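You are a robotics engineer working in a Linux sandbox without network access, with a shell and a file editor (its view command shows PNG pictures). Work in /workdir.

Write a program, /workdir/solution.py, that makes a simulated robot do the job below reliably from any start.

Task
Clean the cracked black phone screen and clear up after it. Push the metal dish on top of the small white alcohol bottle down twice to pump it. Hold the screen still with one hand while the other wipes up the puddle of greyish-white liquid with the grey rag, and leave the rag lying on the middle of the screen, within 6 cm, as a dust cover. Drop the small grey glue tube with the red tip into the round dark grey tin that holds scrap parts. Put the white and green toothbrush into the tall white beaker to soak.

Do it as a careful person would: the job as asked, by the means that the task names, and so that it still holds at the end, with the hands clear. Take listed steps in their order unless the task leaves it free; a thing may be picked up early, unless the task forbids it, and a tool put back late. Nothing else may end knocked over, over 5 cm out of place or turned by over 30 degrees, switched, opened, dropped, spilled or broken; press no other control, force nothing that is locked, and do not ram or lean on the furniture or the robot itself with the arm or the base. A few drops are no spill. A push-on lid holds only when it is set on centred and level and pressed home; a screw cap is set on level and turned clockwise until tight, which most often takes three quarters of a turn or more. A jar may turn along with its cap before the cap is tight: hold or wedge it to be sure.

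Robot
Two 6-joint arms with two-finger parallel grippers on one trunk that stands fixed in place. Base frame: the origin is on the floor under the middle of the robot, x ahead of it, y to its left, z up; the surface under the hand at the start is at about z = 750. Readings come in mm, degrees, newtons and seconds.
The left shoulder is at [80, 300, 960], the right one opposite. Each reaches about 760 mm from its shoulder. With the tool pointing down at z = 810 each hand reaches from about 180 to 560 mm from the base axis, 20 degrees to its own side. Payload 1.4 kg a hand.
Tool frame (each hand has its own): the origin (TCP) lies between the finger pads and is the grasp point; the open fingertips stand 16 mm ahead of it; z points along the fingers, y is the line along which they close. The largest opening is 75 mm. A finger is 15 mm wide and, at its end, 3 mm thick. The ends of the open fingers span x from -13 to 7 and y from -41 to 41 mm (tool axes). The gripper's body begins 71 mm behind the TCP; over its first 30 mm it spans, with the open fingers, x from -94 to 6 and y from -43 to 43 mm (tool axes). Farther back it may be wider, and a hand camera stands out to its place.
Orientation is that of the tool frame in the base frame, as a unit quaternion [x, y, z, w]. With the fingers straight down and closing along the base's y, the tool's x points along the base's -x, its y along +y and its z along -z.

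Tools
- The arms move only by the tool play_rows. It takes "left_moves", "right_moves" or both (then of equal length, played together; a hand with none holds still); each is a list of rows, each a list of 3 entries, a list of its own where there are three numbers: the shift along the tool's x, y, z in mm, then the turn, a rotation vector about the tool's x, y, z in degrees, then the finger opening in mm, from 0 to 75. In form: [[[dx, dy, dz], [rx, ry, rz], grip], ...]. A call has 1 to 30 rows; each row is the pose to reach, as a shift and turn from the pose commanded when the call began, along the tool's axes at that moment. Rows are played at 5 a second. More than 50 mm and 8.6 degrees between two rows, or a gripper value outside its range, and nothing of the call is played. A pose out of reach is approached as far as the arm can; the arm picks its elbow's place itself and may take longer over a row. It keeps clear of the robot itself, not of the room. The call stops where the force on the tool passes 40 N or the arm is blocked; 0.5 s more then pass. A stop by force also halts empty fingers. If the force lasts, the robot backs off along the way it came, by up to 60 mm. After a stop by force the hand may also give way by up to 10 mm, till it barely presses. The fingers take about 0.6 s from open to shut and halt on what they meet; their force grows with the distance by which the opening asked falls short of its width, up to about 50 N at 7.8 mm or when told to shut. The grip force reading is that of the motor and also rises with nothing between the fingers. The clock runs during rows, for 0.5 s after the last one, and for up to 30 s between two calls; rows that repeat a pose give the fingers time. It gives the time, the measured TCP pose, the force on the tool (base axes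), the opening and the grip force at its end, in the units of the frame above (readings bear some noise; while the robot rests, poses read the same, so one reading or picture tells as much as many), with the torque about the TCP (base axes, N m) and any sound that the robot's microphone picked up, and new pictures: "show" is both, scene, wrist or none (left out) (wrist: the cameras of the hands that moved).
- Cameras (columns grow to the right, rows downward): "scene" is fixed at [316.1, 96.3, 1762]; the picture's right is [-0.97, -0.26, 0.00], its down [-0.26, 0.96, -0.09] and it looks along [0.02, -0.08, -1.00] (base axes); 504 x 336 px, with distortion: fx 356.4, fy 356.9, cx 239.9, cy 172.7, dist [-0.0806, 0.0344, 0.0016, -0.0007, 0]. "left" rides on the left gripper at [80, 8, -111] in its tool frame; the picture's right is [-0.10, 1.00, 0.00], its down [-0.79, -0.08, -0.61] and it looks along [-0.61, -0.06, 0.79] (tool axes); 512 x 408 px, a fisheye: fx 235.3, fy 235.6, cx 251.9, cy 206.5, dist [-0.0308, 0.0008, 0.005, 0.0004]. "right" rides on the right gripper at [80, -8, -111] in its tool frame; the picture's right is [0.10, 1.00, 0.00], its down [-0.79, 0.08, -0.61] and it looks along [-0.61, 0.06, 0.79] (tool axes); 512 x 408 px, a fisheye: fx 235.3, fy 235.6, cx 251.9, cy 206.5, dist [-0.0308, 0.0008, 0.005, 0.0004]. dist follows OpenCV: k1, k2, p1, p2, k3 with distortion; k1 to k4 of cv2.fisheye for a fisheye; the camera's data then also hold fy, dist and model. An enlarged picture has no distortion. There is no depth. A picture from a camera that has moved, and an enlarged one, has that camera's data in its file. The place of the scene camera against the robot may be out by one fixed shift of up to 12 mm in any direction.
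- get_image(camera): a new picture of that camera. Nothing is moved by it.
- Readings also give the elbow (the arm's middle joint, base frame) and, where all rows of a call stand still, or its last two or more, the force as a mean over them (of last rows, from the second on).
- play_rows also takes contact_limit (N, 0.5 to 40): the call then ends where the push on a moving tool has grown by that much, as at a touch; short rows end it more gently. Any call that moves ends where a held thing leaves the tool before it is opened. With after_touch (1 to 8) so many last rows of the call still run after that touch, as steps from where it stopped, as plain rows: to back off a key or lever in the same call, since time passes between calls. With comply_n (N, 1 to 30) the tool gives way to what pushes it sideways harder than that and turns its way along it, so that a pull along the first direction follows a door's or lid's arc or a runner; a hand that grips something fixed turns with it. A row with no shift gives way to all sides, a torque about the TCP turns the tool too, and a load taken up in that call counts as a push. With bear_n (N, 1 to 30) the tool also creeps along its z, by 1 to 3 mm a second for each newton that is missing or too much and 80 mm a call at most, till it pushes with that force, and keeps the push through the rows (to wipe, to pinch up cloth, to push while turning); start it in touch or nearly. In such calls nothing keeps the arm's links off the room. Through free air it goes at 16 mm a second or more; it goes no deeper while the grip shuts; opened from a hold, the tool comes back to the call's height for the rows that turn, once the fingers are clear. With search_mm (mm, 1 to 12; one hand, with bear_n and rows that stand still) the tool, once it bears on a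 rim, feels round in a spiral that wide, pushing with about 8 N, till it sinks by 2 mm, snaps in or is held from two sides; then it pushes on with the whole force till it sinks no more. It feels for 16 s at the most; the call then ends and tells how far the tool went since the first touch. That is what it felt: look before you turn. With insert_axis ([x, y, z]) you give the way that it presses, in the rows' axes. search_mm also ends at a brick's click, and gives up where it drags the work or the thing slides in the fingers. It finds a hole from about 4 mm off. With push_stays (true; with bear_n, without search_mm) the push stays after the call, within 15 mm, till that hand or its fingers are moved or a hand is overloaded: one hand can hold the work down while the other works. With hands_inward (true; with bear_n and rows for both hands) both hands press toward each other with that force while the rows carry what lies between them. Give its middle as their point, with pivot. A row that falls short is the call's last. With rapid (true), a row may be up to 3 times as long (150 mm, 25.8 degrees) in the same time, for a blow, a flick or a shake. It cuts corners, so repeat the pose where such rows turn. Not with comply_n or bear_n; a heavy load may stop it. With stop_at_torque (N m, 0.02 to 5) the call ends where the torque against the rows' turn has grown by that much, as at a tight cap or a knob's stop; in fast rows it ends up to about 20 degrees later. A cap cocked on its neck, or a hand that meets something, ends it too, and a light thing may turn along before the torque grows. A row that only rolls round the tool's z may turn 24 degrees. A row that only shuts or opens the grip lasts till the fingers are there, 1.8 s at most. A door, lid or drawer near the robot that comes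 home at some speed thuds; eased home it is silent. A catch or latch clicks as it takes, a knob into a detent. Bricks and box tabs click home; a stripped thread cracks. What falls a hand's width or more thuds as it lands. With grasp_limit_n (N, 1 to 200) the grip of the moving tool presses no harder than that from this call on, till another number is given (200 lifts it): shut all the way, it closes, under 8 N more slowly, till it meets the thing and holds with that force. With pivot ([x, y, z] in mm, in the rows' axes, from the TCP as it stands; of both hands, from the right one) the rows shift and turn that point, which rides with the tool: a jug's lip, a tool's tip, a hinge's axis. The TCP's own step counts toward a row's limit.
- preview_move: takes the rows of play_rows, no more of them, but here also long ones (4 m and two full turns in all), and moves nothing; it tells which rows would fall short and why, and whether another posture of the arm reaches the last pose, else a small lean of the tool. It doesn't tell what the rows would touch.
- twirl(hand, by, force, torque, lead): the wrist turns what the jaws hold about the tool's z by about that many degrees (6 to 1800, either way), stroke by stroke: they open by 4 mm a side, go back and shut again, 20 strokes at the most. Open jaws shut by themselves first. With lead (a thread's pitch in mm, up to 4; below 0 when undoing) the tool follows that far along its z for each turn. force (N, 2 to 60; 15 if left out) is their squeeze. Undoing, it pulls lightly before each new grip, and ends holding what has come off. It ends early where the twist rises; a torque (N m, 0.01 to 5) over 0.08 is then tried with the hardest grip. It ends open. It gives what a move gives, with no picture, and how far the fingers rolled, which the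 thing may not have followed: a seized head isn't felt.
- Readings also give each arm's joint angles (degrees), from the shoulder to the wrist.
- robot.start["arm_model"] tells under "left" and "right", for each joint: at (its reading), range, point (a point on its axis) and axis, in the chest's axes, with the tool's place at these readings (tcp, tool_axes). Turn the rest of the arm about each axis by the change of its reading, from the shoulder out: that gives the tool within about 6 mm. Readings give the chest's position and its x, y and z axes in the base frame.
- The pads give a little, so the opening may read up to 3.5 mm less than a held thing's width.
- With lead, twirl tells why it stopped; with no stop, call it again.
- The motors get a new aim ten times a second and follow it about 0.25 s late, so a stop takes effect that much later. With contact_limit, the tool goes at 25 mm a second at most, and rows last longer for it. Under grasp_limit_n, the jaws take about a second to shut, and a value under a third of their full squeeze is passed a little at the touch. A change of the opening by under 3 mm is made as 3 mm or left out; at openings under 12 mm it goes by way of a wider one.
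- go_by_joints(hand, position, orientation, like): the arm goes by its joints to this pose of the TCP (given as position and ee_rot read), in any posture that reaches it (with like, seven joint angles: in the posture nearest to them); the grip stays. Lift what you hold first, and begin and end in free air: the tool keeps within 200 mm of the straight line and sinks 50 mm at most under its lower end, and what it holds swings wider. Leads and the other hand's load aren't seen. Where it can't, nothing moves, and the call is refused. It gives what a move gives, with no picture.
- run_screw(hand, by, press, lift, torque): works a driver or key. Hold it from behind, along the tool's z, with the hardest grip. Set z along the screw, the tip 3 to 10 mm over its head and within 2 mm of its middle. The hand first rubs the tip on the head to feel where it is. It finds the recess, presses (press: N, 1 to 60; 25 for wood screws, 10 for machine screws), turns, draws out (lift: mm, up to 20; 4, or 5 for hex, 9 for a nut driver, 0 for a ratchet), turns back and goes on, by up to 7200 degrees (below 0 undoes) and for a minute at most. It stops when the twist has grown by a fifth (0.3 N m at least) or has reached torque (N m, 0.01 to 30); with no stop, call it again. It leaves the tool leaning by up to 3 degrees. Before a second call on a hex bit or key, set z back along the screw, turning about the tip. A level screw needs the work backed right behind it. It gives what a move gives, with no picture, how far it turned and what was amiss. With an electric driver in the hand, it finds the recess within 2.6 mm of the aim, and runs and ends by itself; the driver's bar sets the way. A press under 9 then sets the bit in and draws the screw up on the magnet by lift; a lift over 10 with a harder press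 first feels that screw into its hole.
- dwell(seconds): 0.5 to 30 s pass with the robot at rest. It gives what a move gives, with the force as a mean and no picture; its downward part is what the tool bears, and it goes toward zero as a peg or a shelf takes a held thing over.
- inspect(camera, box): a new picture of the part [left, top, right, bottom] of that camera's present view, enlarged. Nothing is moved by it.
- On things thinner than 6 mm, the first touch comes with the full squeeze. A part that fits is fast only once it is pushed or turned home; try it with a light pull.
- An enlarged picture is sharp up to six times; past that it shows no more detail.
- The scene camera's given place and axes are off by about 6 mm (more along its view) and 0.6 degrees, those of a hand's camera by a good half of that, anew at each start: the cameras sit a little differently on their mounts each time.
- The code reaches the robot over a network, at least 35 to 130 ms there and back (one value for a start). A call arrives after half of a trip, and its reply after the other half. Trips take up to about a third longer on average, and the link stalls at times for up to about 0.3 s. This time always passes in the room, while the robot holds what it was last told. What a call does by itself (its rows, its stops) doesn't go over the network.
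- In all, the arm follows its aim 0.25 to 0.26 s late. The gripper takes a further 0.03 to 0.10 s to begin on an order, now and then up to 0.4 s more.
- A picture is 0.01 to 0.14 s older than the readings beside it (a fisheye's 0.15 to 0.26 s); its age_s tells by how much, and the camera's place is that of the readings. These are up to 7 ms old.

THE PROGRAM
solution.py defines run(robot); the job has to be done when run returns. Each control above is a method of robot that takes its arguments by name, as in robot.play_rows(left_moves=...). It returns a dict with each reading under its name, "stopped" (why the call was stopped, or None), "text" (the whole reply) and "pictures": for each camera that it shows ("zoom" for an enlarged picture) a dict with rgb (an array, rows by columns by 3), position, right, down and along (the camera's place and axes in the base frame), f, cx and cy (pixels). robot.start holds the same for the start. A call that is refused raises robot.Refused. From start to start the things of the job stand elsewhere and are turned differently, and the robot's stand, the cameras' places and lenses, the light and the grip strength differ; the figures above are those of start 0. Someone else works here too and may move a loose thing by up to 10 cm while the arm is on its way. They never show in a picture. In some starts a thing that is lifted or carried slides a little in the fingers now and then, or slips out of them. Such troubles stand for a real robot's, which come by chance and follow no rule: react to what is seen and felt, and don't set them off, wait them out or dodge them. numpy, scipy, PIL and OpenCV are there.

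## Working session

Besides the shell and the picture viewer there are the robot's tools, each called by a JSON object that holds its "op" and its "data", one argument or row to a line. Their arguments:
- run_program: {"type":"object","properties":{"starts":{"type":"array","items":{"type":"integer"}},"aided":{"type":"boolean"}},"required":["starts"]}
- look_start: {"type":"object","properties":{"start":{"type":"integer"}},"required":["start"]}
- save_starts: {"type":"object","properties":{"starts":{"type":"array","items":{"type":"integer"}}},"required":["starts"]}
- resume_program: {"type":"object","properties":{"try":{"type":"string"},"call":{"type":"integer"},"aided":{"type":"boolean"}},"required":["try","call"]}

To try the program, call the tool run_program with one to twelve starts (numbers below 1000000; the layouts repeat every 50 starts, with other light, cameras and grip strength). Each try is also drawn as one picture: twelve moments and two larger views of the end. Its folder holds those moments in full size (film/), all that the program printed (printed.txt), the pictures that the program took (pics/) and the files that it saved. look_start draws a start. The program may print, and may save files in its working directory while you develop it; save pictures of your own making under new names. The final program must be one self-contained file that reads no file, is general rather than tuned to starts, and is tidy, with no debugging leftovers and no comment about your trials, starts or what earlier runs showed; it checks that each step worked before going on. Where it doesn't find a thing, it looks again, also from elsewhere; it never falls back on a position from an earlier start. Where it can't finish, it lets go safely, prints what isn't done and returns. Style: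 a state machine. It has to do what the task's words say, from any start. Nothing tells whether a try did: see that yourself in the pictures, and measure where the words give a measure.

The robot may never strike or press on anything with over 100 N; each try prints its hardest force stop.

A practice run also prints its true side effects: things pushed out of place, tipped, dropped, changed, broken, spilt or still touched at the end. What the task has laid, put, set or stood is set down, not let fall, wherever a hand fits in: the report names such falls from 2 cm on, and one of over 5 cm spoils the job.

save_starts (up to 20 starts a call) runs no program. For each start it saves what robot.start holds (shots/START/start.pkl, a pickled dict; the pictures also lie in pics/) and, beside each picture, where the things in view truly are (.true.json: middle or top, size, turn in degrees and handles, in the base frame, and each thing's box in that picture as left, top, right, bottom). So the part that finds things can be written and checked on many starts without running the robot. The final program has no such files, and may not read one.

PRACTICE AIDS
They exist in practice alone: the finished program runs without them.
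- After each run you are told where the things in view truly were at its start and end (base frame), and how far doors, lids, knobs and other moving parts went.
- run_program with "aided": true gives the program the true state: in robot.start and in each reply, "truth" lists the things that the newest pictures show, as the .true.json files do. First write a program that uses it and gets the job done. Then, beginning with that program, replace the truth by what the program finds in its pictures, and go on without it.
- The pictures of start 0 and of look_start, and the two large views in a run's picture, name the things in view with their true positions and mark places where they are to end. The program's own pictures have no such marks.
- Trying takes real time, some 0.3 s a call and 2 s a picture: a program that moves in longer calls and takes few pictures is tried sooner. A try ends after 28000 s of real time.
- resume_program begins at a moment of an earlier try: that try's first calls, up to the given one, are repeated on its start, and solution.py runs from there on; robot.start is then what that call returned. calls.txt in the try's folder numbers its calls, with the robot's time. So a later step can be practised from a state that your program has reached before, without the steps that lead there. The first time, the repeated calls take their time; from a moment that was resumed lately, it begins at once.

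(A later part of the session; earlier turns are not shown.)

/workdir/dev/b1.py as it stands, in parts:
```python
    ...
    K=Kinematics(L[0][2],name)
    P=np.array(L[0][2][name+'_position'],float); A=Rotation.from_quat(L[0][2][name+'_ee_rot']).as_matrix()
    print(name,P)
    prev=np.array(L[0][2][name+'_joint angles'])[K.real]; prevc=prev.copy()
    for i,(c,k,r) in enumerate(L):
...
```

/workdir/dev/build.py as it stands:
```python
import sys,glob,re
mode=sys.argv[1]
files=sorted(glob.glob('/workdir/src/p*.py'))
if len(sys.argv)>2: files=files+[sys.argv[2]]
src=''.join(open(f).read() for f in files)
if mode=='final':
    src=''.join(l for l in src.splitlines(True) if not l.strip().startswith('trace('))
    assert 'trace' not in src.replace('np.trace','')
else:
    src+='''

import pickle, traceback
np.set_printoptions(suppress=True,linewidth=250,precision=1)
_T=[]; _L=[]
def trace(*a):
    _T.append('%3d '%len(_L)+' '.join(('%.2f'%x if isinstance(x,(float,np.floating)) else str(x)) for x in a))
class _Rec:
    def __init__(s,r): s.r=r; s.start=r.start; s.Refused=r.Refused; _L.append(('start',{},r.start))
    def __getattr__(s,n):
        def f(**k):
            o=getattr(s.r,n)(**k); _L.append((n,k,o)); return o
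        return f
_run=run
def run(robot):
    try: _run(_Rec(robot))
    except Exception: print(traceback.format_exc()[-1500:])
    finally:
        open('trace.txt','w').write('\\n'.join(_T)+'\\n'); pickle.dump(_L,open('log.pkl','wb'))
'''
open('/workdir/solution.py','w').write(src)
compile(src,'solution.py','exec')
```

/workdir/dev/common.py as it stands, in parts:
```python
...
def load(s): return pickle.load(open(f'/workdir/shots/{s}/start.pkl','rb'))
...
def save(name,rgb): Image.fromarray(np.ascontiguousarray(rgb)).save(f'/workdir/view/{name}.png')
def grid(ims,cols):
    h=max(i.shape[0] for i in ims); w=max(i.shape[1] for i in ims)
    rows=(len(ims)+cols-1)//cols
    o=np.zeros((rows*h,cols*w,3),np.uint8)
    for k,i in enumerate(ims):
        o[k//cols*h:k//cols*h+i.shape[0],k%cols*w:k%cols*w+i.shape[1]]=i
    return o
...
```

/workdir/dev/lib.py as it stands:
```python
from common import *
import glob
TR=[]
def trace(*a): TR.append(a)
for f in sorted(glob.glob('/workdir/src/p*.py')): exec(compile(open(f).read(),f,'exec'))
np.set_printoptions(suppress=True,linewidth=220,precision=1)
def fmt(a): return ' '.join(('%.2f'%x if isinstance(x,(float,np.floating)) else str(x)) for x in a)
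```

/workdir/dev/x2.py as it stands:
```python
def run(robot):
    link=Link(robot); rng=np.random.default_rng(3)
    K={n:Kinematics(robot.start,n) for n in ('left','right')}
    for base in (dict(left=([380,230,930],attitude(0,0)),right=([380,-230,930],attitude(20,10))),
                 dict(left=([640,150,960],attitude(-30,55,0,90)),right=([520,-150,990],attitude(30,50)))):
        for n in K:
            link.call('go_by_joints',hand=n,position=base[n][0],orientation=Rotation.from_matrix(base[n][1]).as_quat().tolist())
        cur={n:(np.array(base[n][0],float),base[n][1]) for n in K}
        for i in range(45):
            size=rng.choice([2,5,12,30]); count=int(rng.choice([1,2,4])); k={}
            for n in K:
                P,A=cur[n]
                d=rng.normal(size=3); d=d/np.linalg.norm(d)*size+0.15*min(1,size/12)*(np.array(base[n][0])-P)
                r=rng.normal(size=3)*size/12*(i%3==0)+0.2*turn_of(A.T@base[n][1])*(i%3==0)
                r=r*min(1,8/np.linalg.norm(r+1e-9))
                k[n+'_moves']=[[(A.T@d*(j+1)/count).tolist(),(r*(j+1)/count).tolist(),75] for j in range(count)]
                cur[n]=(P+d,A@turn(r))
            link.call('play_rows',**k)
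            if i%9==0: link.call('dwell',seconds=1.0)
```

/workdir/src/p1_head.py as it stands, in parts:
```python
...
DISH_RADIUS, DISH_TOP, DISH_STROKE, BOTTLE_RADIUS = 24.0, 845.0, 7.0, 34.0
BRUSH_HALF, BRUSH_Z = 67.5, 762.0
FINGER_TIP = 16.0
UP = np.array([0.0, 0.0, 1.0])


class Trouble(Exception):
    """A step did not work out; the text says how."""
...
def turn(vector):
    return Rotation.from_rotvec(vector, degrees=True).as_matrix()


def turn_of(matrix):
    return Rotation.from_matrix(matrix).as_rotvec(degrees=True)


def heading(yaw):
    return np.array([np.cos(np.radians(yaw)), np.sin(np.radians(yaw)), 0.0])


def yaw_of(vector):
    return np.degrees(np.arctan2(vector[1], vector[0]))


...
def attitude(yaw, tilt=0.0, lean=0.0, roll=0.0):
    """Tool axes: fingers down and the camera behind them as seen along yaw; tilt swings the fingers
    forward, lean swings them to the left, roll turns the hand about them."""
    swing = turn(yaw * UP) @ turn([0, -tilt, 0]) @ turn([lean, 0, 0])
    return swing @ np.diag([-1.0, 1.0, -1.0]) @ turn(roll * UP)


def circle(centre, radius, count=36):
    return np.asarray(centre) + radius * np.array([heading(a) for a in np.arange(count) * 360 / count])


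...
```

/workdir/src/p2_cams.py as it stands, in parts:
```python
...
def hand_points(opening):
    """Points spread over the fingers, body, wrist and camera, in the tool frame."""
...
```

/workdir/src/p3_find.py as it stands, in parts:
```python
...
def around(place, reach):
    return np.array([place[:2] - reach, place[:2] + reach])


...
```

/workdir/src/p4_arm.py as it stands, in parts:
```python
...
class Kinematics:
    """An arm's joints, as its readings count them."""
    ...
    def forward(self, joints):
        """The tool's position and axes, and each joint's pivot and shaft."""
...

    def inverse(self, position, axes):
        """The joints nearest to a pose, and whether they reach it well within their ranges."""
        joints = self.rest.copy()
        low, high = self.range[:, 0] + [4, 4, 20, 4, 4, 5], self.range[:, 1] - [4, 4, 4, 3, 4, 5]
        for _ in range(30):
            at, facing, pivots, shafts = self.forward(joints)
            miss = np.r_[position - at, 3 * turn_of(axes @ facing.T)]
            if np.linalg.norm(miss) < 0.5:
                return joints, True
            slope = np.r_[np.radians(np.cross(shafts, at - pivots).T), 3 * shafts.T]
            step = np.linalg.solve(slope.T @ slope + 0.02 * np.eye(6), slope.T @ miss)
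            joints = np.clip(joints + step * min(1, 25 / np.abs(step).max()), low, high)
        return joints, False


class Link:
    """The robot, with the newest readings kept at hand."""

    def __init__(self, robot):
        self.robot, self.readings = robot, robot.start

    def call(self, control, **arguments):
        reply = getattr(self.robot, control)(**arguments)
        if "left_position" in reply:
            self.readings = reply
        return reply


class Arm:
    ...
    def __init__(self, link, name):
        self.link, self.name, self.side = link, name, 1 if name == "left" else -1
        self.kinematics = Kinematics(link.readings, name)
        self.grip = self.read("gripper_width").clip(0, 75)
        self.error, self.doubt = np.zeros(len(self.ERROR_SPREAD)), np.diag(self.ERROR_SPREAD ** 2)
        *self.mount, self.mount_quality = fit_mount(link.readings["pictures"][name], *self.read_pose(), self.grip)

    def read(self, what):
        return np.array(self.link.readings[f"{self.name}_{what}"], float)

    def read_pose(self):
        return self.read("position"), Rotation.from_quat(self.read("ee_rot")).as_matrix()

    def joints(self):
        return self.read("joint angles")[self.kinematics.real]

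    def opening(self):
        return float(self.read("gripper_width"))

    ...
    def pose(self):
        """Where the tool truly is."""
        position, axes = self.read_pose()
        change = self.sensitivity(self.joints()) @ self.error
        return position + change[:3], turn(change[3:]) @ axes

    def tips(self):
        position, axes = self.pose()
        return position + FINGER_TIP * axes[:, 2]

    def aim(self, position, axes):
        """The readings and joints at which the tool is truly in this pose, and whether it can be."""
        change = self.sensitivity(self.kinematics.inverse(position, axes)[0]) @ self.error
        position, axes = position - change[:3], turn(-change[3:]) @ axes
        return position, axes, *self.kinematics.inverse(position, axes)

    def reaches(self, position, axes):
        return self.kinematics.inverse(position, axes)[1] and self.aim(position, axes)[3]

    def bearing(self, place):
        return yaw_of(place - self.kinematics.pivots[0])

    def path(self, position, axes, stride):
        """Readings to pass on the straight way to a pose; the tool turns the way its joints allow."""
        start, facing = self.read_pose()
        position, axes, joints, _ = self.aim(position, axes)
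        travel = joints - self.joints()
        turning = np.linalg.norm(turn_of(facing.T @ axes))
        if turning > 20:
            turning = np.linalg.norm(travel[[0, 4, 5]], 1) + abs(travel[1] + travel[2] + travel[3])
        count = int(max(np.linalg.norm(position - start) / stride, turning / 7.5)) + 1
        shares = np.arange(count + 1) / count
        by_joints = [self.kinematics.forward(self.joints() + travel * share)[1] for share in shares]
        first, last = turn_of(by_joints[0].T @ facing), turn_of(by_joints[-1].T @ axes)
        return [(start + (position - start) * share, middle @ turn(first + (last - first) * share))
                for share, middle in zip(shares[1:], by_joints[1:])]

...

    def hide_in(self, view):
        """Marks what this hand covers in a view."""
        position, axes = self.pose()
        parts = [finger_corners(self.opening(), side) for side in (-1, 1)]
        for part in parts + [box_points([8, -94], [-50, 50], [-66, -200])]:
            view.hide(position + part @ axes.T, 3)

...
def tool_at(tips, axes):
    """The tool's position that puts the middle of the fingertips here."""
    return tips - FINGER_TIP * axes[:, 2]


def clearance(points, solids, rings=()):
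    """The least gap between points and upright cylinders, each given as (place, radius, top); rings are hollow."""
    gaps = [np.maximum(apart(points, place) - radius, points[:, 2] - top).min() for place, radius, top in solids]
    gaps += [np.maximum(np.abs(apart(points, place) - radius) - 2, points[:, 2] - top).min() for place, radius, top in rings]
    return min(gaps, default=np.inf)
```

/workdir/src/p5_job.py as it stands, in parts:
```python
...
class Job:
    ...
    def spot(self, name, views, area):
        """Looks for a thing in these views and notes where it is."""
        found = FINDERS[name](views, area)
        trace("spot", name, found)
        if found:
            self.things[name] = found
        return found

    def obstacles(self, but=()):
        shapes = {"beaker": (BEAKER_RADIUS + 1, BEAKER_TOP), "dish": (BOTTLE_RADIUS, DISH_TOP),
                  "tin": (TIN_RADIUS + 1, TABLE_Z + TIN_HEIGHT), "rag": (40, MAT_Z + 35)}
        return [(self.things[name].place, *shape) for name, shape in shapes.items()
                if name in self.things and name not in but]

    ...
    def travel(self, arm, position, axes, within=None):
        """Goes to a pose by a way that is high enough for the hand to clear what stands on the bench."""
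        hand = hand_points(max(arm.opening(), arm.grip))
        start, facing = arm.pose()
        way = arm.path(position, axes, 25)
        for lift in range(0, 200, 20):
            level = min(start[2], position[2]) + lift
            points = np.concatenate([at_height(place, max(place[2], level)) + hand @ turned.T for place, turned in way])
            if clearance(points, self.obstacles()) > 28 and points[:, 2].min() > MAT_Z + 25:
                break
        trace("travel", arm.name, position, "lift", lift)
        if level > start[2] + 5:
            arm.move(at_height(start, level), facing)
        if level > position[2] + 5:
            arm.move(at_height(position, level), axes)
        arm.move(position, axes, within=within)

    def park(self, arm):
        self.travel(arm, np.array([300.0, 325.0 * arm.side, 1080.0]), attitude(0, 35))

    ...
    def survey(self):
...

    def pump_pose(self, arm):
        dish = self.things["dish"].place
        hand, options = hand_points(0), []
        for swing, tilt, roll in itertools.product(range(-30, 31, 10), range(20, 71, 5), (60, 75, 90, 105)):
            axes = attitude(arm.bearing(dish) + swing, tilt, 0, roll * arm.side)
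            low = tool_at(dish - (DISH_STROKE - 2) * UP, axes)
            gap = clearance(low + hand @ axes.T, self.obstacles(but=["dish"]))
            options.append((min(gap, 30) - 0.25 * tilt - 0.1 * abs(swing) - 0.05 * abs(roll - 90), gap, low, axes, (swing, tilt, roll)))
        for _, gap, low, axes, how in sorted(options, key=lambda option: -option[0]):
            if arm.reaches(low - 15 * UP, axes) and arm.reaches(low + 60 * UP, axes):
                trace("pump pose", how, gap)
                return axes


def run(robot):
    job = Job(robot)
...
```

{"op": "run_program", "data": {
  "starts": [0,9],
  "aided": true
}}

```text
start 0: the program ran to its end; ended at 113 s after 104 calls; force stops 0; side effects: none; picture: runs/007_start0/film.png
truly, at the start (base frame, mm): alcohol dish middle [675.0, 25.0, 843.0], slid to -0.0 (shut 0.0, open 7.0); grey cleaning rag middle [333.0, -199.0, 767.0], its own corners [[302.0, -185.0, 762.0], [317.0, -173.0, 756.0], [308.0, -184.0, 756.0], [310.0, -199.0, 755.0]], 30% lying open; cracked phone screen middle [347.0, -87.0, 754.0], turned -93.0 degrees; small glue tube middle [355.0, 108.0, 754.0], turned -4.0 degrees; scrap tin middle [400.0, 185.0, 768.0], turned -90.0 degrees; cleaning brush middle [458.0, -224.0, 761.0], turned 45.0 degrees; waste water beaker middle [565.0, 20.0, 811.0], turned -90.0 degrees; cross precision screwdriver middle [437.0, -290.0, 759.0], turned 26.0 degrees; tweezer leaf middle [389.0, -279.0, 757.0], turned to -0.0 degrees (shut 0.0, open 3.0); flux syringe middle [430.0, -317.0, 759.0], turned 26.0 degrees; black tweezers middle [387.0, -282.0, 754.0], turned -132.0 degrees; flux brush middle [452.0, -294.0, 756.0], turned 26.0 degrees; steel probe middle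 [448.0, -274.0, 755.0], turned 18.0 degrees; nylon pry stick middle [452.0, -260.0, 754.0], turned 26.0 degrees; dead camera module middle [400.0, 202.0, 757.0], turned -90.0 degrees; dead camera module middle [408.0, 185.0, 757.0], turned -70.0 degrees
truly, at the end (base frame, mm): alcohol dish middle [675.0, 25.0, 843.0], slid to -0.0 (shut 0.0, open 7.0); grey cleaning rag middle [333.0, -199.0, 767.0], its own corners [[302.0, -185.0, 762.0], [317.0, -173.0, 756.0], [308.0, -184.0, 756.0], [310.0, -199.0, 755.0]], 30% lying open; cracked phone screen middle [347.0, -87.0, 754.0], turned -93.0 degrees; small glue tube middle [355.0, 108.0, 754.0], turned -4.0 degrees; scrap tin middle [400.0, 185.0, 768.0], turned -90.0 degrees; cleaning brush middle [458.0, -224.0, 761.0], turned 45.0 degrees; waste water beaker middle [565.0, 20.0, 811.0], turned -90.0 degrees; phone charger middle [735.0, 165.0, 774.0], turned -90.0 degrees; charging cable middle [603.0, 121.0, 756.0]; flip phone lid middle [546.0, 182.0, 764.0], turned to -0.0 degrees (shut 0.0, open 160.0); phone circuit board middle [660.0, 285.0, 751.0], turned -76.0 degrees; flip phone middle [544.0, 181.0, 755.0], turned -54.0 degrees; alcohol dispenser middle [675.0, 25.0, 790.0], turned -90.0 degrees; wet wipe sachet middle [505.0, 130.0, 750.0], turned -101.0 degrees; double wipe sachet middle [488.0, 131.0, 751.0], turned -74.0 degrees; phone circuit board middle [569.0, -216.0, 754.0], turned -88.0 degrees
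truly, parts that move: alcohol dish slides from 0 (shut) to 7 (open) mm: -0 at the start, -0 to -0 on the way, -0 at the end; tweezer leaf turns from 0 (shut) to 3 (open) degrees: -0 at the start, -0 to -0 on the way, -0 at the end; flip phone lid turns from 0 (shut) to 160 (open) degrees: -0 at the start, -0 to -0 on the way, -0 at the end

start 9: the program ran to its end; ended at 119 s after 104 calls; force stops 0; side effects: none; picture: runs/007_start9/film.png
truly, at the start (base frame, mm): alcohol dish middle [725.0, 25.0, 843.0], slid to -0.0 (shut 0.0, open 7.0); grey cleaning rag middle [383.0, -199.0, 767.0], its own corners [[352.0, -185.0, 762.0], [367.0, -173.0, 756.0], [358.0, -184.0, 756.0], [360.0, -199.0, 755.0]], 30% lying open; cracked phone screen middle [397.0, -87.0, 754.0], turned -93.0 degrees; small glue tube middle [404.0, 112.0, 754.0], turned -3.0 degrees; scrap tin middle [450.0, 185.0, 768.0], turned -90.0 degrees; cleaning brush middle [508.0, -224.0, 761.0], turned 45.0 degrees; waste water beaker middle [615.0, 20.0, 811.0], turned -90.0 degrees; tweezer leaf middle [439.0, -279.0, 757.0], turned to -0.0 degrees (shut 0.0, open 3.0); black tweezers middle [437.0, -282.0, 754.0], turned -132.0 degrees; cross precision screwdriver middle [487.0, -290.0, 759.0], turned 26.0 degrees; flux syringe middle [480.0, -317.0, 759.0], turned 26.0 degrees; flux brush middle [502.0, -294.0, 756.0], turned 26.0 degrees; steel probe middle [498.0, -274.0, 755.0], turned 18.0 degrees; dead camera module middle [450.0, 202.0, 757.0], turned -90.0 degrees; nylon pry stick middle [502.0, -260.0, 754.0], turned 26.0 degrees; dead camera module middle [458.0, 185.0, 757.0], turned -70.0 degrees
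truly, at the end (base frame, mm): alcohol dish middle [725.0, 25.0, 843.0], slid to -0.0 (shut 0.0, open 7.0); grey cleaning rag middle [383.0, -199.0, 767.0], its own corners [[352.0, -185.0, 762.0], [367.0, -173.0, 756.0], [358.0, -184.0, 756.0], [360.0, -199.0, 755.0]], 30% lying open; cracked phone screen middle [397.0, -87.0, 754.0], turned -93.0 degrees; small glue tube middle [404.0, 112.0, 754.0], turned -3.0 degrees; scrap tin middle [450.0, 185.0, 768.0], turned -90.0 degrees; cleaning brush middle [508.0, -224.0, 761.0], turned 45.0 degrees; waste water beaker middle [615.0, 20.0, 811.0], turned -90.0 degrees; flip phone lid middle [596.0, 182.0, 764.0], turned to -0.0 degrees (shut 0.0, open 160.0); flip phone middle [594.0, 181.0, 755.0], turned -54.0 degrees; charging cable middle [653.0, 121.0, 756.0]; phone charger middle [785.0, 165.0, 774.0], turned -90.0 degrees; phone circuit board middle [710.0, 285.0, 751.0], turned -76.0 degrees; wet wipe sachet middle [555.0, 130.0, 750.0], turned -101.0 degrees; double wipe sachet middle [538.0, 131.0, 751.0], turned -74.0 degrees; alcohol dispenser middle [725.0, 25.0, 790.0], turned -90.0 degrees; charging plug middle [528.0, 99.0, 755.0], turned 94.0 degrees
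truly, parts that move: alcohol dish slides from 0 (shut) to 7 (open) mm: -0 at the start, -0 to -0 on the way, -0 at the end; tweezer leaf turns from 0 (shut) to 3 (open) degrees: -0 at the start, -0 to -0 on the way, -0 at the end; heat switch turns from -9 (shut) to 9 (open) degrees: -9 at the start, -9 to -9 on the way, -9 at the end; flip phone lid turns from 0 (shut) to 160 (open) degrees: -0 at the start, -0 to -0 on the way, -0 at the end
```

```bash
cd /workdir/dev; cat > b2.py <<'E'
from lib import *
import matplotlib; matplotlib.use('Agg'); import matplotlib.pyplot as plt
def ik(K,P,A,q):
    q=q.copy()
    for _ in range(10):
        at,f,pv,sh=K.forward(q); miss=np.r_[P-at,3*turn_of(A@f.T)]
        J=np.r_[np.radians(np.cross(sh,at-pv).T),3*sh.T]; q=q+np.linalg.solve(J,miss)
    return q
D={}
for s in (0,9):
  L=pickle.load(open(f'/workdir/runs/007_start{s}/log.pkl','rb'))
  for name in ('left','right'):
    K=Kinematics(L[0][2],name); rows=[]; P=None; blk=-1
    for i,(c,k,r) in enumerate(L):
        if c=='go_by_joints' and k['hand']==name:
            P=np.array(k['position'],float); A=Rotation.from_quat(k['orientation']).as_matrix(); blk+=1; n=-1
        elif c=='play_rows':
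            row=k[name+'_moves'][-1]; P=P+A@row[0]; A=A@turn(row[1]); n=len(k[name+'_moves'])
        elif c=='dwell': n=0
        else: continue
        q=np.array(r[name+'_joint angles'])[K.real]; p=np.array(r[name+'_position']); a=Rotation.from_quat(r[name+'_ee_rot']).as_matrix()
        qc=ik(K,P,A,q); qr=ik(K,p,a,q)
        at,f,pv,sh=K.forward(qr); F=np.array(r[name+'_wrist_force']); T=np.array(r[name+'_torque'])
        tau=np.cross(sh,(at-pv)/1000)@F+sh@T
        rows.append(np.r_[blk,n,qc,qr,q,tau,P-p])
    D[s,name]=np.array(rows)
pickle.dump(D,open('lag.pkl','wb'))
fig,ax=plt.subplots(4,6,figsize=(18,11))
for a,(key,R) in zip(ax,D.items()):
    qc,qr,tau=R[:,2:8],R[:,8:14],R[:,20:26]
    lag=qc-qr; d=np.diff(qr,axis=0)
    for j in range(6):
        a[j].scatter(np.clip(d[:,j],-3,3),lag[1:,j],c=R[1:,0],s=10,cmap='bwr'); a[j].grid(); a[j].set_title(f'{key} j{j}')
    print(key,'tau~lag',[ '%.1f(%.2f)'%(-np.polyfit(np.radians(lag[:,j]),tau[:,j],1)[0],np.corrcoef(lag[:,j],tau[:,j])[0,1]) for j in range(6)])
    print('  q-qr',(R[:,14:20]-qr).mean(0).round(2),(R[:,14:20]-qr).std(0).round(2))
plt.tight_layout(); plt.savefig('/workdir/view/g1.png',dpi=80)
E
python3 b2.py
```

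```text
Traceback (most recent call last):
  File "/workdir/dev/b2.py", line 2, in <module>
    import matplotlib; matplotlib.use('Agg'); import matplotlib.pyplot as plt
    ^^^^^^^^^^^^^^^^^
ModuleNotFoundError: No module named 'matplotlib'
```

```bash
cd /workdir/dev; cat >> common.py <<'E'
def scatter(x,y,c=None,xr=None,yr=None,size=(260,220),title=''):
    w,h=size; im=np.full((h,w,3),255,np.uint8); x=np.asarray(x,float); y=np.asarray(y,float)
    xr=xr or (x.min(),x.max()); yr=yr or (y.min(),y.max())
    X=lambda v:int(8+(v-xr[0])/(xr[1]-xr[0]+1e-9)*(w-16)); Y=lambda v:int(h-8-(v-yr[0])/(yr[1]-yr[0]+1e-9)*(h-16))
    st=10**np.floor(np.log10((yr[1]-yr[0])/2))
    for v in np.arange(np.ceil(yr[0]/st)*st,yr[1]+1e-6,st): cv2.line(im,(0,Y(v)),(w,Y(v)),(150,150,150) if abs(v)<1e-6 else (225,225,225))
    cv2.line(im,(X(0),0),(X(0),h),(150,150,150))
    pal=[(0,0,255),(255,0,0),(0,160,0),(200,0,200),(0,0,0),(255,140,0)]
    for i in range(len(x)): cv2.circle(im,(X(x[i]),Y(y[i])),2,pal[int(c[i])%6 if c is not None else 0],-1)
    cv2.putText(im,title+' y%.1f..%.1f'%tuple(yr),(3,12),0,.4,(0,0,0),1); cv2.rectangle(im,(0,0),(w-1,h-1),(0,0,0))
    return im
E
python3 - <<'E'
s=open('/workdir/dev/b2.py').read()
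s=s.replace("import matplotlib; matplotlib.use('Agg'); import matplotlib.pyplot as plt\n","")
s=s.replace("fig,ax=plt.subplots(4,6,figsize=(18,11))","ims=[]").replace("for a,(key,R) in zip(ax,D.items()):","for key,R in D.items():")
s=s.replace("a[j].scatter(np.clip(d[:,j],-3,3),lag[1:,j],c=R[1:,0],s=10,cmap='bwr'); a[j].grid(); a[j].set_title(f'{key} j{j}')","ims.append(scatter(np.clip(d[:,j],-3,3),lag[1:,j],R[1:,0],(-3,3),(-2.5,2.5),title=f'{key} j{j}'))")
s=s.replace("plt.tight_layout(); plt.savefig('/workdir/view/g1.png',dpi=80)","save('g1',grid(ims,6))")
open('/workdir/dev/b2.py','w').write(s)
E
python3 b2.py
```

```text
(0, 'left') tau~lag ['47.2(-0.50)', '2.3(-0.05)', '123.6(-0.81)', '-50.8(0.41)', '2.6(-0.11)', '7.0(-0.37)']
  q-qr [ 0.   0.   0.  -0.1  0.   0. ] [0.  0.1 0.1 0.1 0.1 0.1]
(0, 'right') tau~lag ['52.6(-0.52)', '-29.6(0.50)', '132.2(-0.79)', '-46.4(0.33)', '-3.5(0.14)', '8.4(-0.54)']
  q-qr [-0.   0.   0.1 -0.1 -0.  -0. ] [0.  0.1 0.1 0.1 0.1 0.1]
(9, 'left') tau~lag ['32.9(-0.36)', '2.8(-0.06)', '113.0(-0.74)', '-36.2(0.35)', '-0.7(0.02)', '7.1(-0.28)']
  q-qr [ 0.  -0.   0.1 -0.1  0.   0. ] [0.  0.  0.1 0.1 0.1 0.1]
(9, 'right') tau~lag ['38.5(-0.41)', '-29.1(0.49)', '123.8(-0.73)', '-51.8(0.38)', '-7.6(0.28)', '4.3(-0.25)']
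  q-qr [ 0.  -0.1  0.  -0.   0.   0. ] [0.  0.1 0.1 0.1 0.1 0.1]
```

View /workdir/view/g1.png

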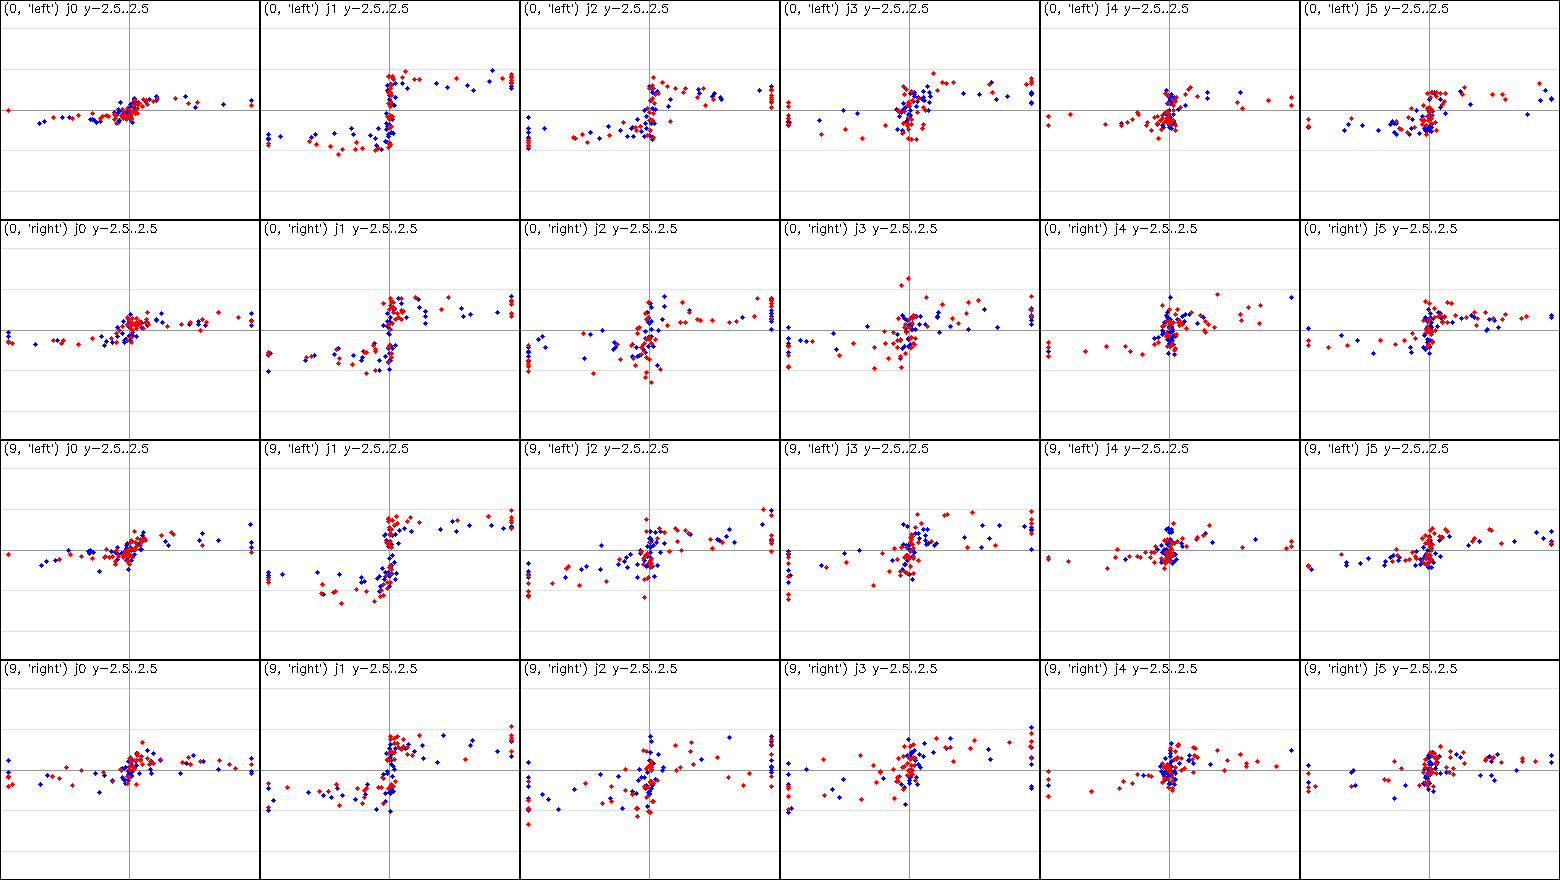

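```bash
cd /workdir; python3 - <<'E'
s=open('src/p4_arm.py').read()
a=s.index("    def inverse(self"); b=s.index("class Link:")
s=s[:a]+'''    def inverse(self, position, axes, joints=None):
        """The joints nearest to a pose, and whether they reach it well within their ranges."""
        joints = self.rest if joints is None else joints
        low, high = self.range[:, 0] + [1, 1, 12, 1, 1, 1], self.range[:, 1] - 1
        for _ in range(25):
            at, facing, pivots, shafts = self.forward(joints)
            miss = np.r_[position - at, 3 * turn_of(axes @ facing.T)]
            if np.linalg.norm(miss) < 0.05:
                return joints, bool(np.all(joints > low + [3, 3, 20, 3, 3, 4]) and np.all(joints < high - [3, 3, 3, 2, 3, 4]))
            slope = np.r_[np.radians(np.cross(shafts, at - pivots).T), 3 * shafts.T]
            step = np.linalg.solve(slope.T @ slope + 0.005 * np.eye(6), slope.T @ miss)
            joints = np.clip(joints + step * min(1, 25 / np.abs(step).max()), low, high)
        return joints, False

    def give(self, joints, force):
        """By how much the soft joints must be led for the fingertips to push with this force."""
        at, axes, pivots, shafts = self.forward(joints)
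        return np.degrees(np.cross(shafts, at + FINGER_TIP * axes[:, 2] - pivots) @ force / 1000 / JOINT_STIFFNESS)


'''+s[b:]
s=s.replace('''        self.grip = self.read("gripper_width").clip(0, 75)
''','''        self.grip, self.lag = min(self.opening(), 75.0), np.zeros(6)
''')
s=s.replace('''        return self.read("joint angles")[self.kinematics.real]
''','''        return self.kinematics.inverse(*self.read_pose(), self.read("joint angles")[self.kinematics.real])[0]
''')
a=s.index("    def path(self"); b=s.index("    def hide_in(self")
s=s[:a]+'''    def path(self, position, axes, stride, joints=None):
        """Joints to pass on the straight way to a pose; the tool turns the way its joints allow."""
        joints = self.joints() if joints is None else joints
        start, facing = self.kinematics.forward(joints)[:2]
        position, axes, goal, _ = self.aim(position, axes)
        travel = goal - joints
        turning = np.linalg.norm(turn_of(facing.T @ axes))
        if turning > 20:
            turning = np.linalg.norm(travel[[0, 4, 5]], 1) + abs(travel[1] + travel[2] + travel[3])
        count = int(max(np.linalg.norm(position - start) / stride, turning / 6)) + 1
        way = [joints]
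        for share in np.arange(1, count + 1) / count:
            between = self.kinematics.forward(joints + travel * share)[1]
            way.append(self.kinematics.inverse(start + (position - start) * share, between, way[-1])[0])
        return way[1:]

    def play(self, way, lead=None, **options):
        """Passes these joints, each led by what friction holds it back; lead adds to that for a push.

        Tells why the arm stopped early, if it did."""
        joints, rows = self.joints(), []
        position, axes = self.kinematics.forward(joints + self.lag)[:2]
        friction = np.clip(self.lag, -JOINT_FRICTION, JOINT_FRICTION)
        for following, extra in zip(way, np.zeros((len(way), 6)) if lead is None else lead):
            friction = np.clip(friction + 4 * (following - joints), -JOINT_FRICTION, JOINT_FRICTION)
            joints, command = following, following + friction + extra
            place, facing = self.kinematics.forward(command)[:2]
            rows.append([(axes.T @ (place - position)).tolist(), turn_of(axes.T @ facing).tolist(), float(self.grip)])
        reply = self.link.call("play_rows", **{f"{self.name}_moves": rows}, **options)
        self.lag = command - self.joints()
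        if reply["stopped"] or not np.any(extra):
            self.lag = np.clip(self.lag, -JOINT_FRICTION, JOINT_FRICTION)
        trace("play", self.name, len(rows), {k: v for k, v in options.items() if k != "insert_axis"}, "tips", self.tips(), "miss", self.read_pose()[0] - self.kinematics.forward(joints)[0], "F", self.read("wrist_force"), "w", self.opening(), reply["stopped"], reply["time_s"])
        return reply["stopped"]

    def move(self, position, axes=None, stride=35, within=None):
        """Goes straight to a pose through free air and, if asked, works off what friction leaves."""
        axes = self.pose()[1] if axes is None else axes
        for attempt in range(6):
            way = self.path(position, axes, stride)
            if self.play(way[:25]):
                raise Trouble(f"the {self.name} arm was stopped on its way")
            if len(way) <= 25 and (within is None or np.linalg.norm(self.pose()[0] - position) < within or attempt > 2):
                return

    def shift(self, offset, stride=35):
        self.move(self.pose()[0] + offset, stride=stride)

    def bear(self, force, way, **options):
        """Passes these joints while the tool creeps down till it pushes with that force."""
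        return self.play(way, bear_n=force, insert_axis=(self.read_pose()[1].T @ -UP).tolist(), **options)

    def set_grip(self, opening, **options):
        self.grip = opening
        self.play([self.joints()] * 2, **options)

'''+s[b:]
open('src/p4_arm.py','w').write(s)
h=open('src/p1_head.py').read()
h=h.replace("FINGER_TIP = 16.0\n","""FINGER_TIP = 16.0
JOINT_FRICTION = np.array([0.2, 0.7, 0.5, 0.4, 0.3, 0.35])  # by how much a joint trails its command
JOINT_STIFFNESS = np.array([80.0, 80.0, 80.0, 10.0, 10.0, 10.0])  # N m per radian
""")
open('src/p1_head.py','w').write(h)
j=open('src/p5_job.py').read()
j=j.replace("way = arm.path(position, axes, 25)","way = [arm.kinematics.forward(joints)[:2] for joints in arm.path(position, axes, 25)]")
open('src/p5_job.py','w').write(j)
E
cd dev; cat > b3.py <<'E'
from lib import *
st=load(9); K=Kinematics(st,'left'); hand=hand_points(0)
for dish in ([725,25,845.],[725,75,845.],[675,25,845.],[625,125,845.]):
    dish=np.array(dish); bk=dish+[-110,-5,0]; out=[]
    for swing,tilt,roll in itertools.product(range(-50,11,10),range(20,76,5),(60,75,90,105)):
        axes=attitude(yaw_of(dish-K.pivots[0])+swing,tilt,0,roll)
        low=tool_at(dish-7*UP,axes); q,ok=K.inverse(low,axes)
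        if not ok: continue
        gap=clearance(low+hand@axes.T,[(bk,48,866)])
        out.append((round(min(gap,25)-.3*tilt-.1*abs(swing)-.05*abs(roll-90)+.3*min(q[2],50),1),swing,tilt,roll,round(gap),q.round(0),K.give(q,[0,0,-15.]).round(0)))
    print(dish)
    for o in sorted(out,key=lambda o:-o[0])[:4]: print('  ',*o)
E
python3 b3.py
```

```text
[725.  25. 845.]
   -7.7 -30 60 60 1 [ 18.  70.  47.   8.  61. -79.] [ 0.  7.  5. 18.  2.  3.]
   -8.0 -40 65 60 4 [ 15.  74.  43.   8.  48. -84.] [ 0.  7.  5. 17.  4.  3.]
   -8.5 -10 55 60 -2 [ 24.  71.  42.  12.  83. -65.] [ 0.  8.  5. 17. -1.  3.]
   -9.2 -20 55 75 -4 [ 22.  69.  48.  10.  73. -87.] [ 0.  8.  5. 18.  1.  3.]
[725.  75. 845.]
   -0.4 -20 50 60 5 [ 18.  69.  43.  20.  74. -74.] [ 0.  7.  5. 16.  1.  3.]
   -0.5 -20 45 75 6 [ 19.  72.  34.  30.  76. -90.] [ 0.  7.  5. 15.  0.  3.]
   -1.9 0 45 90 1 [ 23.  72.  36.  26.  93. -87.] [ 0.  7.  5. 15. -3.  3.]
   -3.4 -30 55 60 3 [ 15.  67.  49.  14.  63. -81.] [ 0.  7.  5. 16.  2.  3.]
[675.  25. 845.]
   8.5 -30 45 60 13 [ 22.  65.  46.  29.  68. -84.] [ 0.  7.  4. 14.  2.  2.]
   7.8 -20 40 75 9 [ 24.  66.  44.  32.  77. -90.] [ 0.  7.  4. 14. -0.  2.]
   7.5 -20 45 60 10 [ 24.  63.  51.  23.  76. -75.] [ 0.  7.  4. 15.  0.  2.]
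   6.3 -10 40 75 7 [ 26.  66.  43.  31.  85. -81.] [ 0.  7.  4. 14. -2.  2.]
[625. 125. 845.]
   27.0 0 25 75 20 [ 22.  58.  51.  46.  92. -71.] [ 0.  6.  4.  8. -4.  2.]
   26.8 -10 25 60 22 [ 20.  59.  48.  48.  87. -66.] [ 0.  6.  4.  8. -2.  1.]
   25.3 0 25 60 21 [ 21.  62.  43.  50.  92. -56.] [ 0.  6.  4.  7. -3.  1.]
   25.3 10 25 90 19 [ 23.  59.  51.  46.  97. -75.] [ 0.  6.  4.  8. -5.  2.]
```

```bash
cd /workdir/dev; cat > b3.py <<'E'
from lib import *
import time
st=load(9); K=Kinematics(st,'left'); hand=hand_points(0)
for dish in ([725,25,845.],[725,75,845.],[675,25,845.],[625,25,845.],[625,125,845.]):
    dish=np.array(dish); bk=dish+[-110,-5,0]; out=[]; t=time.time()
    for swing,tilt,roll in itertools.product(range(-50,11,10),range(20,81,5),range(-105,106,15)):
        axes=attitude(yaw_of(dish-K.pivots[0])+swing,tilt,0,roll)
        low=tool_at(dish-7*UP,axes)
        P=low+hand@axes.T
        gap=clearance(P,[(bk,48,866)])
        if gap<5: continue
        q,ok=K.inverse(low,axes)
        if not ok: continue
        out.append((round(min(gap,25)-.3*tilt-.1*abs(swing)+.3*min(q[2],50),1),swing,tilt,roll,round(gap),round(P[:,2].min()),q.round(0),K.give(q,[0,0,-15.]).round(0)))
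    print(dish,time.time()-t)
    for o in sorted(out,key=lambda o:-o[0])[:5]: print('  ',*o)
E
python3 b3.py
```

```text
[725.  25. 845.] 2.709127187728882
   7.1 -20 65 -105 15 813 [13. 77. 44. -3. 63. 91.] [ 0.  7.  5. 16.  5. -3.]
   6.0 -20 60 -105 15 823 [13. 79. 36.  9. 65. 89.] [ 0.  7.  5. 16.  6. -3.]
   3.8 -10 60 -90 8 835 [15. 72. 48.  1. 75. 81.] [ 0.  7.  5. 17.  4. -3.]
   2.1 -10 55 -90 8 836 [16. 76. 37. 13. 76. 80.] [ 0.  7.  5. 16.  4. -3.]
   1.7 -20 70 -105 10 804 [ 13.  78.  49. -14.  62.  94.] [ 0.  7.  5. 17.  4. -3.]
[725.  75. 845.] 2.535489797592163
   9.8 -20 55 -90 18 836 [10. 76. 35. 17. 67. 72.] [ 0.  7.  4. 14.  6. -3.]
   7.8 -30 65 -105 19 813 [ 7. 81. 36.  5. 53. 84.] [ 0.  7.  4. 14.  7. -3.]
   6.3 -20 60 -90 12 835 [ 9. 73. 47.  4. 65. 74.] [ 0.  7.  5. 15.  6. -3.]
   3.9 -20 60 -105 9 823 [ 9. 72. 51.  1. 65. 89.] [ 0.  7.  5. 16.  6. -3.]
   2.8 -20 55 -105 9 832 [ 9. 74. 42. 13. 66. 87.] [ 0.  7.  5. 15.  6. -3.]
[675.  25. 845.] 2.258192300796509
   22.4 -20 50 -90 25 836 [15. 68. 48. 18. 68. 70.] [ 0.  7.  4. 13.  6. -3.]
   19.0 -30 60 -105 29 823 [12. 71. 52.  5. 55. 81.] [ 0.  7.  4. 13.  7. -3.]
   18.7 -30 55 -105 31 832 [13. 72. 44. 17. 57. 78.] [ 0.  7.  4. 12.  8. -3.]
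   18.4 -20 55 -90 22 836 [15. 65. 57.  6. 66. 72.] [ 0.  7.  4. 14.  6. -3.]
   17.0 -10 45 -75 18 835 [18. 68. 43. 25. 79. 63.] [ 0.  7.  4. 13.  5. -3.]
[625.  25. 845.] 1.7078790664672852
   27.4 -10 35 -75 24 835 [20. 62. 48. 36. 81. 62.] [ 0.  6.  4. 10.  5. -2.]
   26.4 0 25 -105 22 836 [ 21.  65.  40.  50.  88. 101.] [ 0.  7.  4. 10.  4. -2.]
   26.0 -20 40 -90 28 836 [17. 60. 56. 28. 72. 67.] [ 0.  6.  4. 11.  7. -2.]
   26.0 -20 40 -75 31 835 [18. 62. 51. 31. 72. 53.] [ 0.  6.  4. 10.  6. -2.]
   25.9 -10 35 -60 28 835 [20. 65. 41. 40. 81. 47.] [ 0.  7.  4. 10.  4. -2.]
[625. 125. 845.] 1.1733274459838867
   33.3 0 20 -105 24 836 [ 13.  58.  51.  51.  88. 101.] [ 0.  6.  4.  8.  4. -1.]
   32.2 10 20 -105 24 836 [ 14.  56.  56.  49.  92. 111.] [ 0.  6.  4.  9.  3. -1.]
   31.1 -10 20 -105 25 836 [11. 62. 44. 55. 85. 90.] [ 0.  6.  4.  7.  5. -1.]
   30.7 0 20 -90 24 837 [12. 62. 42. 55. 88. 86.] [ 0.  6.  4.  7.  4. -1.]
   30.7 10 20 -90 23 837 [14. 59. 48. 53. 92. 96.] [ 0.  6.  4.  8.  3. -1.]
```

```bash
cd /workdir; python3 - <<'E'
j=open('src/p5_job.py').read()
a=j.index("    def pump_pose"); b=j.index("def run(robot)")
j=j[:a]+'''    def pump_pose(self, arm):
        dish = self.things["dish"].place
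        hand, options = hand_points(0), []
        for swing, tilt, roll in itertools.product(range(-30, 31, 10), range(20, 71, 5), (-105, -90, -75, 75, 90, 105)):
            axes = attitude(arm.bearing(dish) + swing, tilt, 0, roll)
            low = tool_at(dish - DISH_STROKE * UP, axes)
            gap = clearance(low + hand @ axes.T, self.obstacles(but=["dish"]))
            options.append((min(gap, 25) - 0.25 * tilt - 0.1 * abs(swing) - 0.05 * abs(abs(roll) - 90), gap, low, axes, (swing, tilt, roll)))
        for _, gap, low, axes, how in sorted(options, key=lambda option: -option[0]):
            if arm.reaches(low, axes) and arm.reaches(low + 60 * UP, axes):
                trace("pump pose", how, gap)
                return axes


'''+j[b:]
open('src/p5_job.py','w').write(j)
E
cd dev; cat > x3.py <<'E'

def tr(name,key=None):
    return [t.get(key) if key else t for t in _L[-1][2]['truth'] if name in t['name']]
def run(robot):
    job=Job(robot); job.survey(); L,R=job.left,job.right
    L.grip=0
    axes=job.pump_pose(L); dish=job.things['dish'].place
    look=attitude(L.bearing(dish),30,0,-90); 
    job.travel(L,tool_at(dish+90*UP-70*heading(L.bearing(dish)),look),look)
    v=L.look(job.charts); job.spot('dish',[v],around(dish,140)); job.spot('beaker',[v],around(job.things['beaker'].place,150))
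    job.travel(L,tool_at(dish+50*UP,axes),axes)
    v=L.look(job.charts); job.spot('dish',[v],around(dish,140)); job.spot('beaker',[v],around(job.things['beaker'].place,150))
    dish=job.things['dish'].place
    L.move(tool_at(dish+15*UP,axes),axes,within=2); v=L.look(job.charts); job.spot('dish',[v],around(dish,60))
    for F in (0,3,6,9,12,16,20,25):
        q=L.aim(tool_at(dish-min(F,14)/2*UP,axes),axes)[2]
        lead=L.kinematics.give(q,-F*UP); old=L.lag.copy()
        n=3; q0=L.joints()
        L.play([q0+(q-q0)*s for s in (1/3,2/3,1,1)],[old+(lead-old)*s for s in (1/3,2/3,1,1)] if F else None)
        before=L.tips()-dish; e=(L.error.copy(),L.doubt.copy())
        L.look(job.charts)
        trace('  dish F',F,tr('dish','now'),tr('dispenser','centre'),'tips model',before,'seen',L.tips()-dish,'lag',L.lag,'lead',lead,'T',L.read('torque')*10)
        L.error,L.doubt=e
    old=L.lag.copy(); q0=L.joints(); q=L.aim(tool_at(dish+15*UP,axes),axes)[2]
    L.play([q0]*5+L.path(tool_at(dish+15*UP,axes),axes,8),[old*s for s in (.8,.6,.4,.2,0)]+[old*0]*5)
    L.look(job.charts); trace('  dish',tr('dish','now'),L.tips()-dish)
    L.shift(60*UP); job.park(L)
E
python3 build.py dev x3.py
```

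```text
(no output)
```

{"op": "run_program", "data": {
  "starts": [9],
  "aided": true
}}

```text
start 9: the program ran to its end; ended at 39 s after 31 calls; force stops 0; side effects: dispenser dish is still touched; picture: runs/008_start9/film.png
truly, at the start (base frame, mm): alcohol dish middle [725.0, 25.0, 843.0], slid to -0.0 (shut 0.0, open 7.0); grey cleaning rag middle [383.0, -199.0, 767.0], its own corners [[352.0, -185.0, 762.0], [367.0, -173.0, 756.0], [358.0, -184.0, 756.0], [360.0, -199.0, 755.0]], 30% lying open; cracked phone screen middle [397.0, -87.0, 754.0], turned -93.0 degrees; small glue tube middle [404.0, 112.0, 754.0], turned -3.0 degrees; scrap tin middle [450.0, 185.0, 768.0], turned -90.0 degrees; cleaning brush middle [508.0, -224.0, 761.0], turned 45.0 degrees; waste water beaker middle [615.0, 20.0, 811.0], turned -90.0 degrees; tweezer leaf middle [439.0, -279.0, 757.0], turned to -0.0 degrees (shut 0.0, open 3.0); black tweezers middle [437.0, -282.0, 754.0], turned -132.0 degrees; cross precision screwdriver middle [487.0, -290.0, 759.0], turned 26.0 degrees; flux syringe middle [480.0, -317.0, 759.0], turned 26.0 degrees; flux brush middle [502.0, -294.0, 756.0], turned 26.0 degrees; steel probe middle [498.0, -274.0, 755.0], turned 18.0 degrees; dead camera module middle [450.0, 202.0, 757.0], turned -90.0 degrees; nylon pry stick middle [502.0, -260.0, 754.0], turned 26.0 degrees; dead camera module middle [458.0, 185.0, 757.0], turned -70.0 degrees
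truly, at the end (base frame, mm): alcohol dish middle [725.0, 25.0, 840.0], slid to 2.8 (shut 0.0, open 7.0); grey cleaning rag middle [383.0, -199.0, 767.0], its own corners [[352.0, -185.0, 762.0], [367.0, -173.0, 756.0], [358.0, -184.0, 756.0], [360.0, -199.0, 755.0]], 30% lying open; cracked phone screen middle [397.0, -87.0, 754.0], turned -93.0 degrees; small glue tube middle [404.0, 112.0, 754.0], turned -3.0 degrees; scrap tin middle [450.0, 185.0, 768.0], turned -90.0 degrees; cleaning brush middle [508.0, -224.0, 761.0], turned 45.0 degrees; waste water beaker middle [615.0, 20.0, 811.0], turned -90.0 degrees; alcohol dispenser middle [725.0, 25.0, 790.0], turned -90.0 degrees; flux tin middle [695.0, -55.0, 758.0], turned -90.0 degrees; charging cable middle [653.0, 121.0, 756.0]; phone charger middle [785.0, 165.0, 774.0], turned -90.0 degrees; earpiece speaker middle [573.0, 35.0, 754.0], turned -93.0 degrees; uv glue tin middle [695.0, -115.0, 758.0], turned -90.0 degrees; glue brush middle [805.0, -70.0, 755.0], turned -87.0 degrees; plastic opening pick middle [547.0, -27.0, 754.0], turned -5.0 degrees; flip phone lid middle [596.0, 182.0, 764.0], turned to -0.0 degrees (shut 0.0, open 160.0)
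truly, parts that move: alcohol dish slides from 0 (shut) to 7 (open) mm: -0 at the start, -0 to 7 on the way, 2.8 at the end; tweezer leaf turns from 0 (shut) to 3 (open) degrees: -0 at the start, -0 to -0 on the way, -0 at the end; heat switch turns from -9 (shut) to 9 (open) degrees: -9 at the start, -9 to -9 on the way, -9 at the end; vacuum switch turns from -9 (shut) to 9 (open) degrees: -9 at the start, -9 to -9 on the way, -9 at the end; microscope head slides from 0 (shut) to 30 (open) mm: 30 at the start, 30 to 30 on the way, 30 at the end; focus knob turns from 0 (shut) to 270 (open) degrees: 269.8 at the start, 269.8 to 269.8 on the way, 269.8 at the end; flip phone lid turns from 0 (shut) to 160 (open) degrees: -0 at the start, -0 to -0 on the way, -0 at the end
Traceback (most recent call last):
  File "solution.py", line 958, in run
    try: _run(_Rec(robot))
         ~~~~^^^^^^^^^^^^^
  File "solution.py", line 934, in run
    L.play([q0+(q-q0)*s for s in (1/3,2/3,1,1)],[old+(lead-old)*s for s in (1/3,2/3,1,1)] if F else None)
    ~~~~~~^^^^^^^^^^^^^^^^^^^^^^^^^^^^^^^^^^^^^^^^^^^^^^^^^^^^^^^^^^^^^^^^^^^^^^^^^^^^^^^^^^^^^^^^^^^^^^^
  File "solution.py", line 722, in play
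    reply = self.link.call("play_rows", **{f"{self.name}_moves": rows}, **options)
  File "solution.py", line 629, in call
    reply = getattr(self.robot, control)(**arguments)
  File "solution.py", line 954, in f
    o=getattr(s.r,n)(**k); _L.append((n,k,o)); return o
Refused: row 1 steps farther than a row can; nothing moved
```

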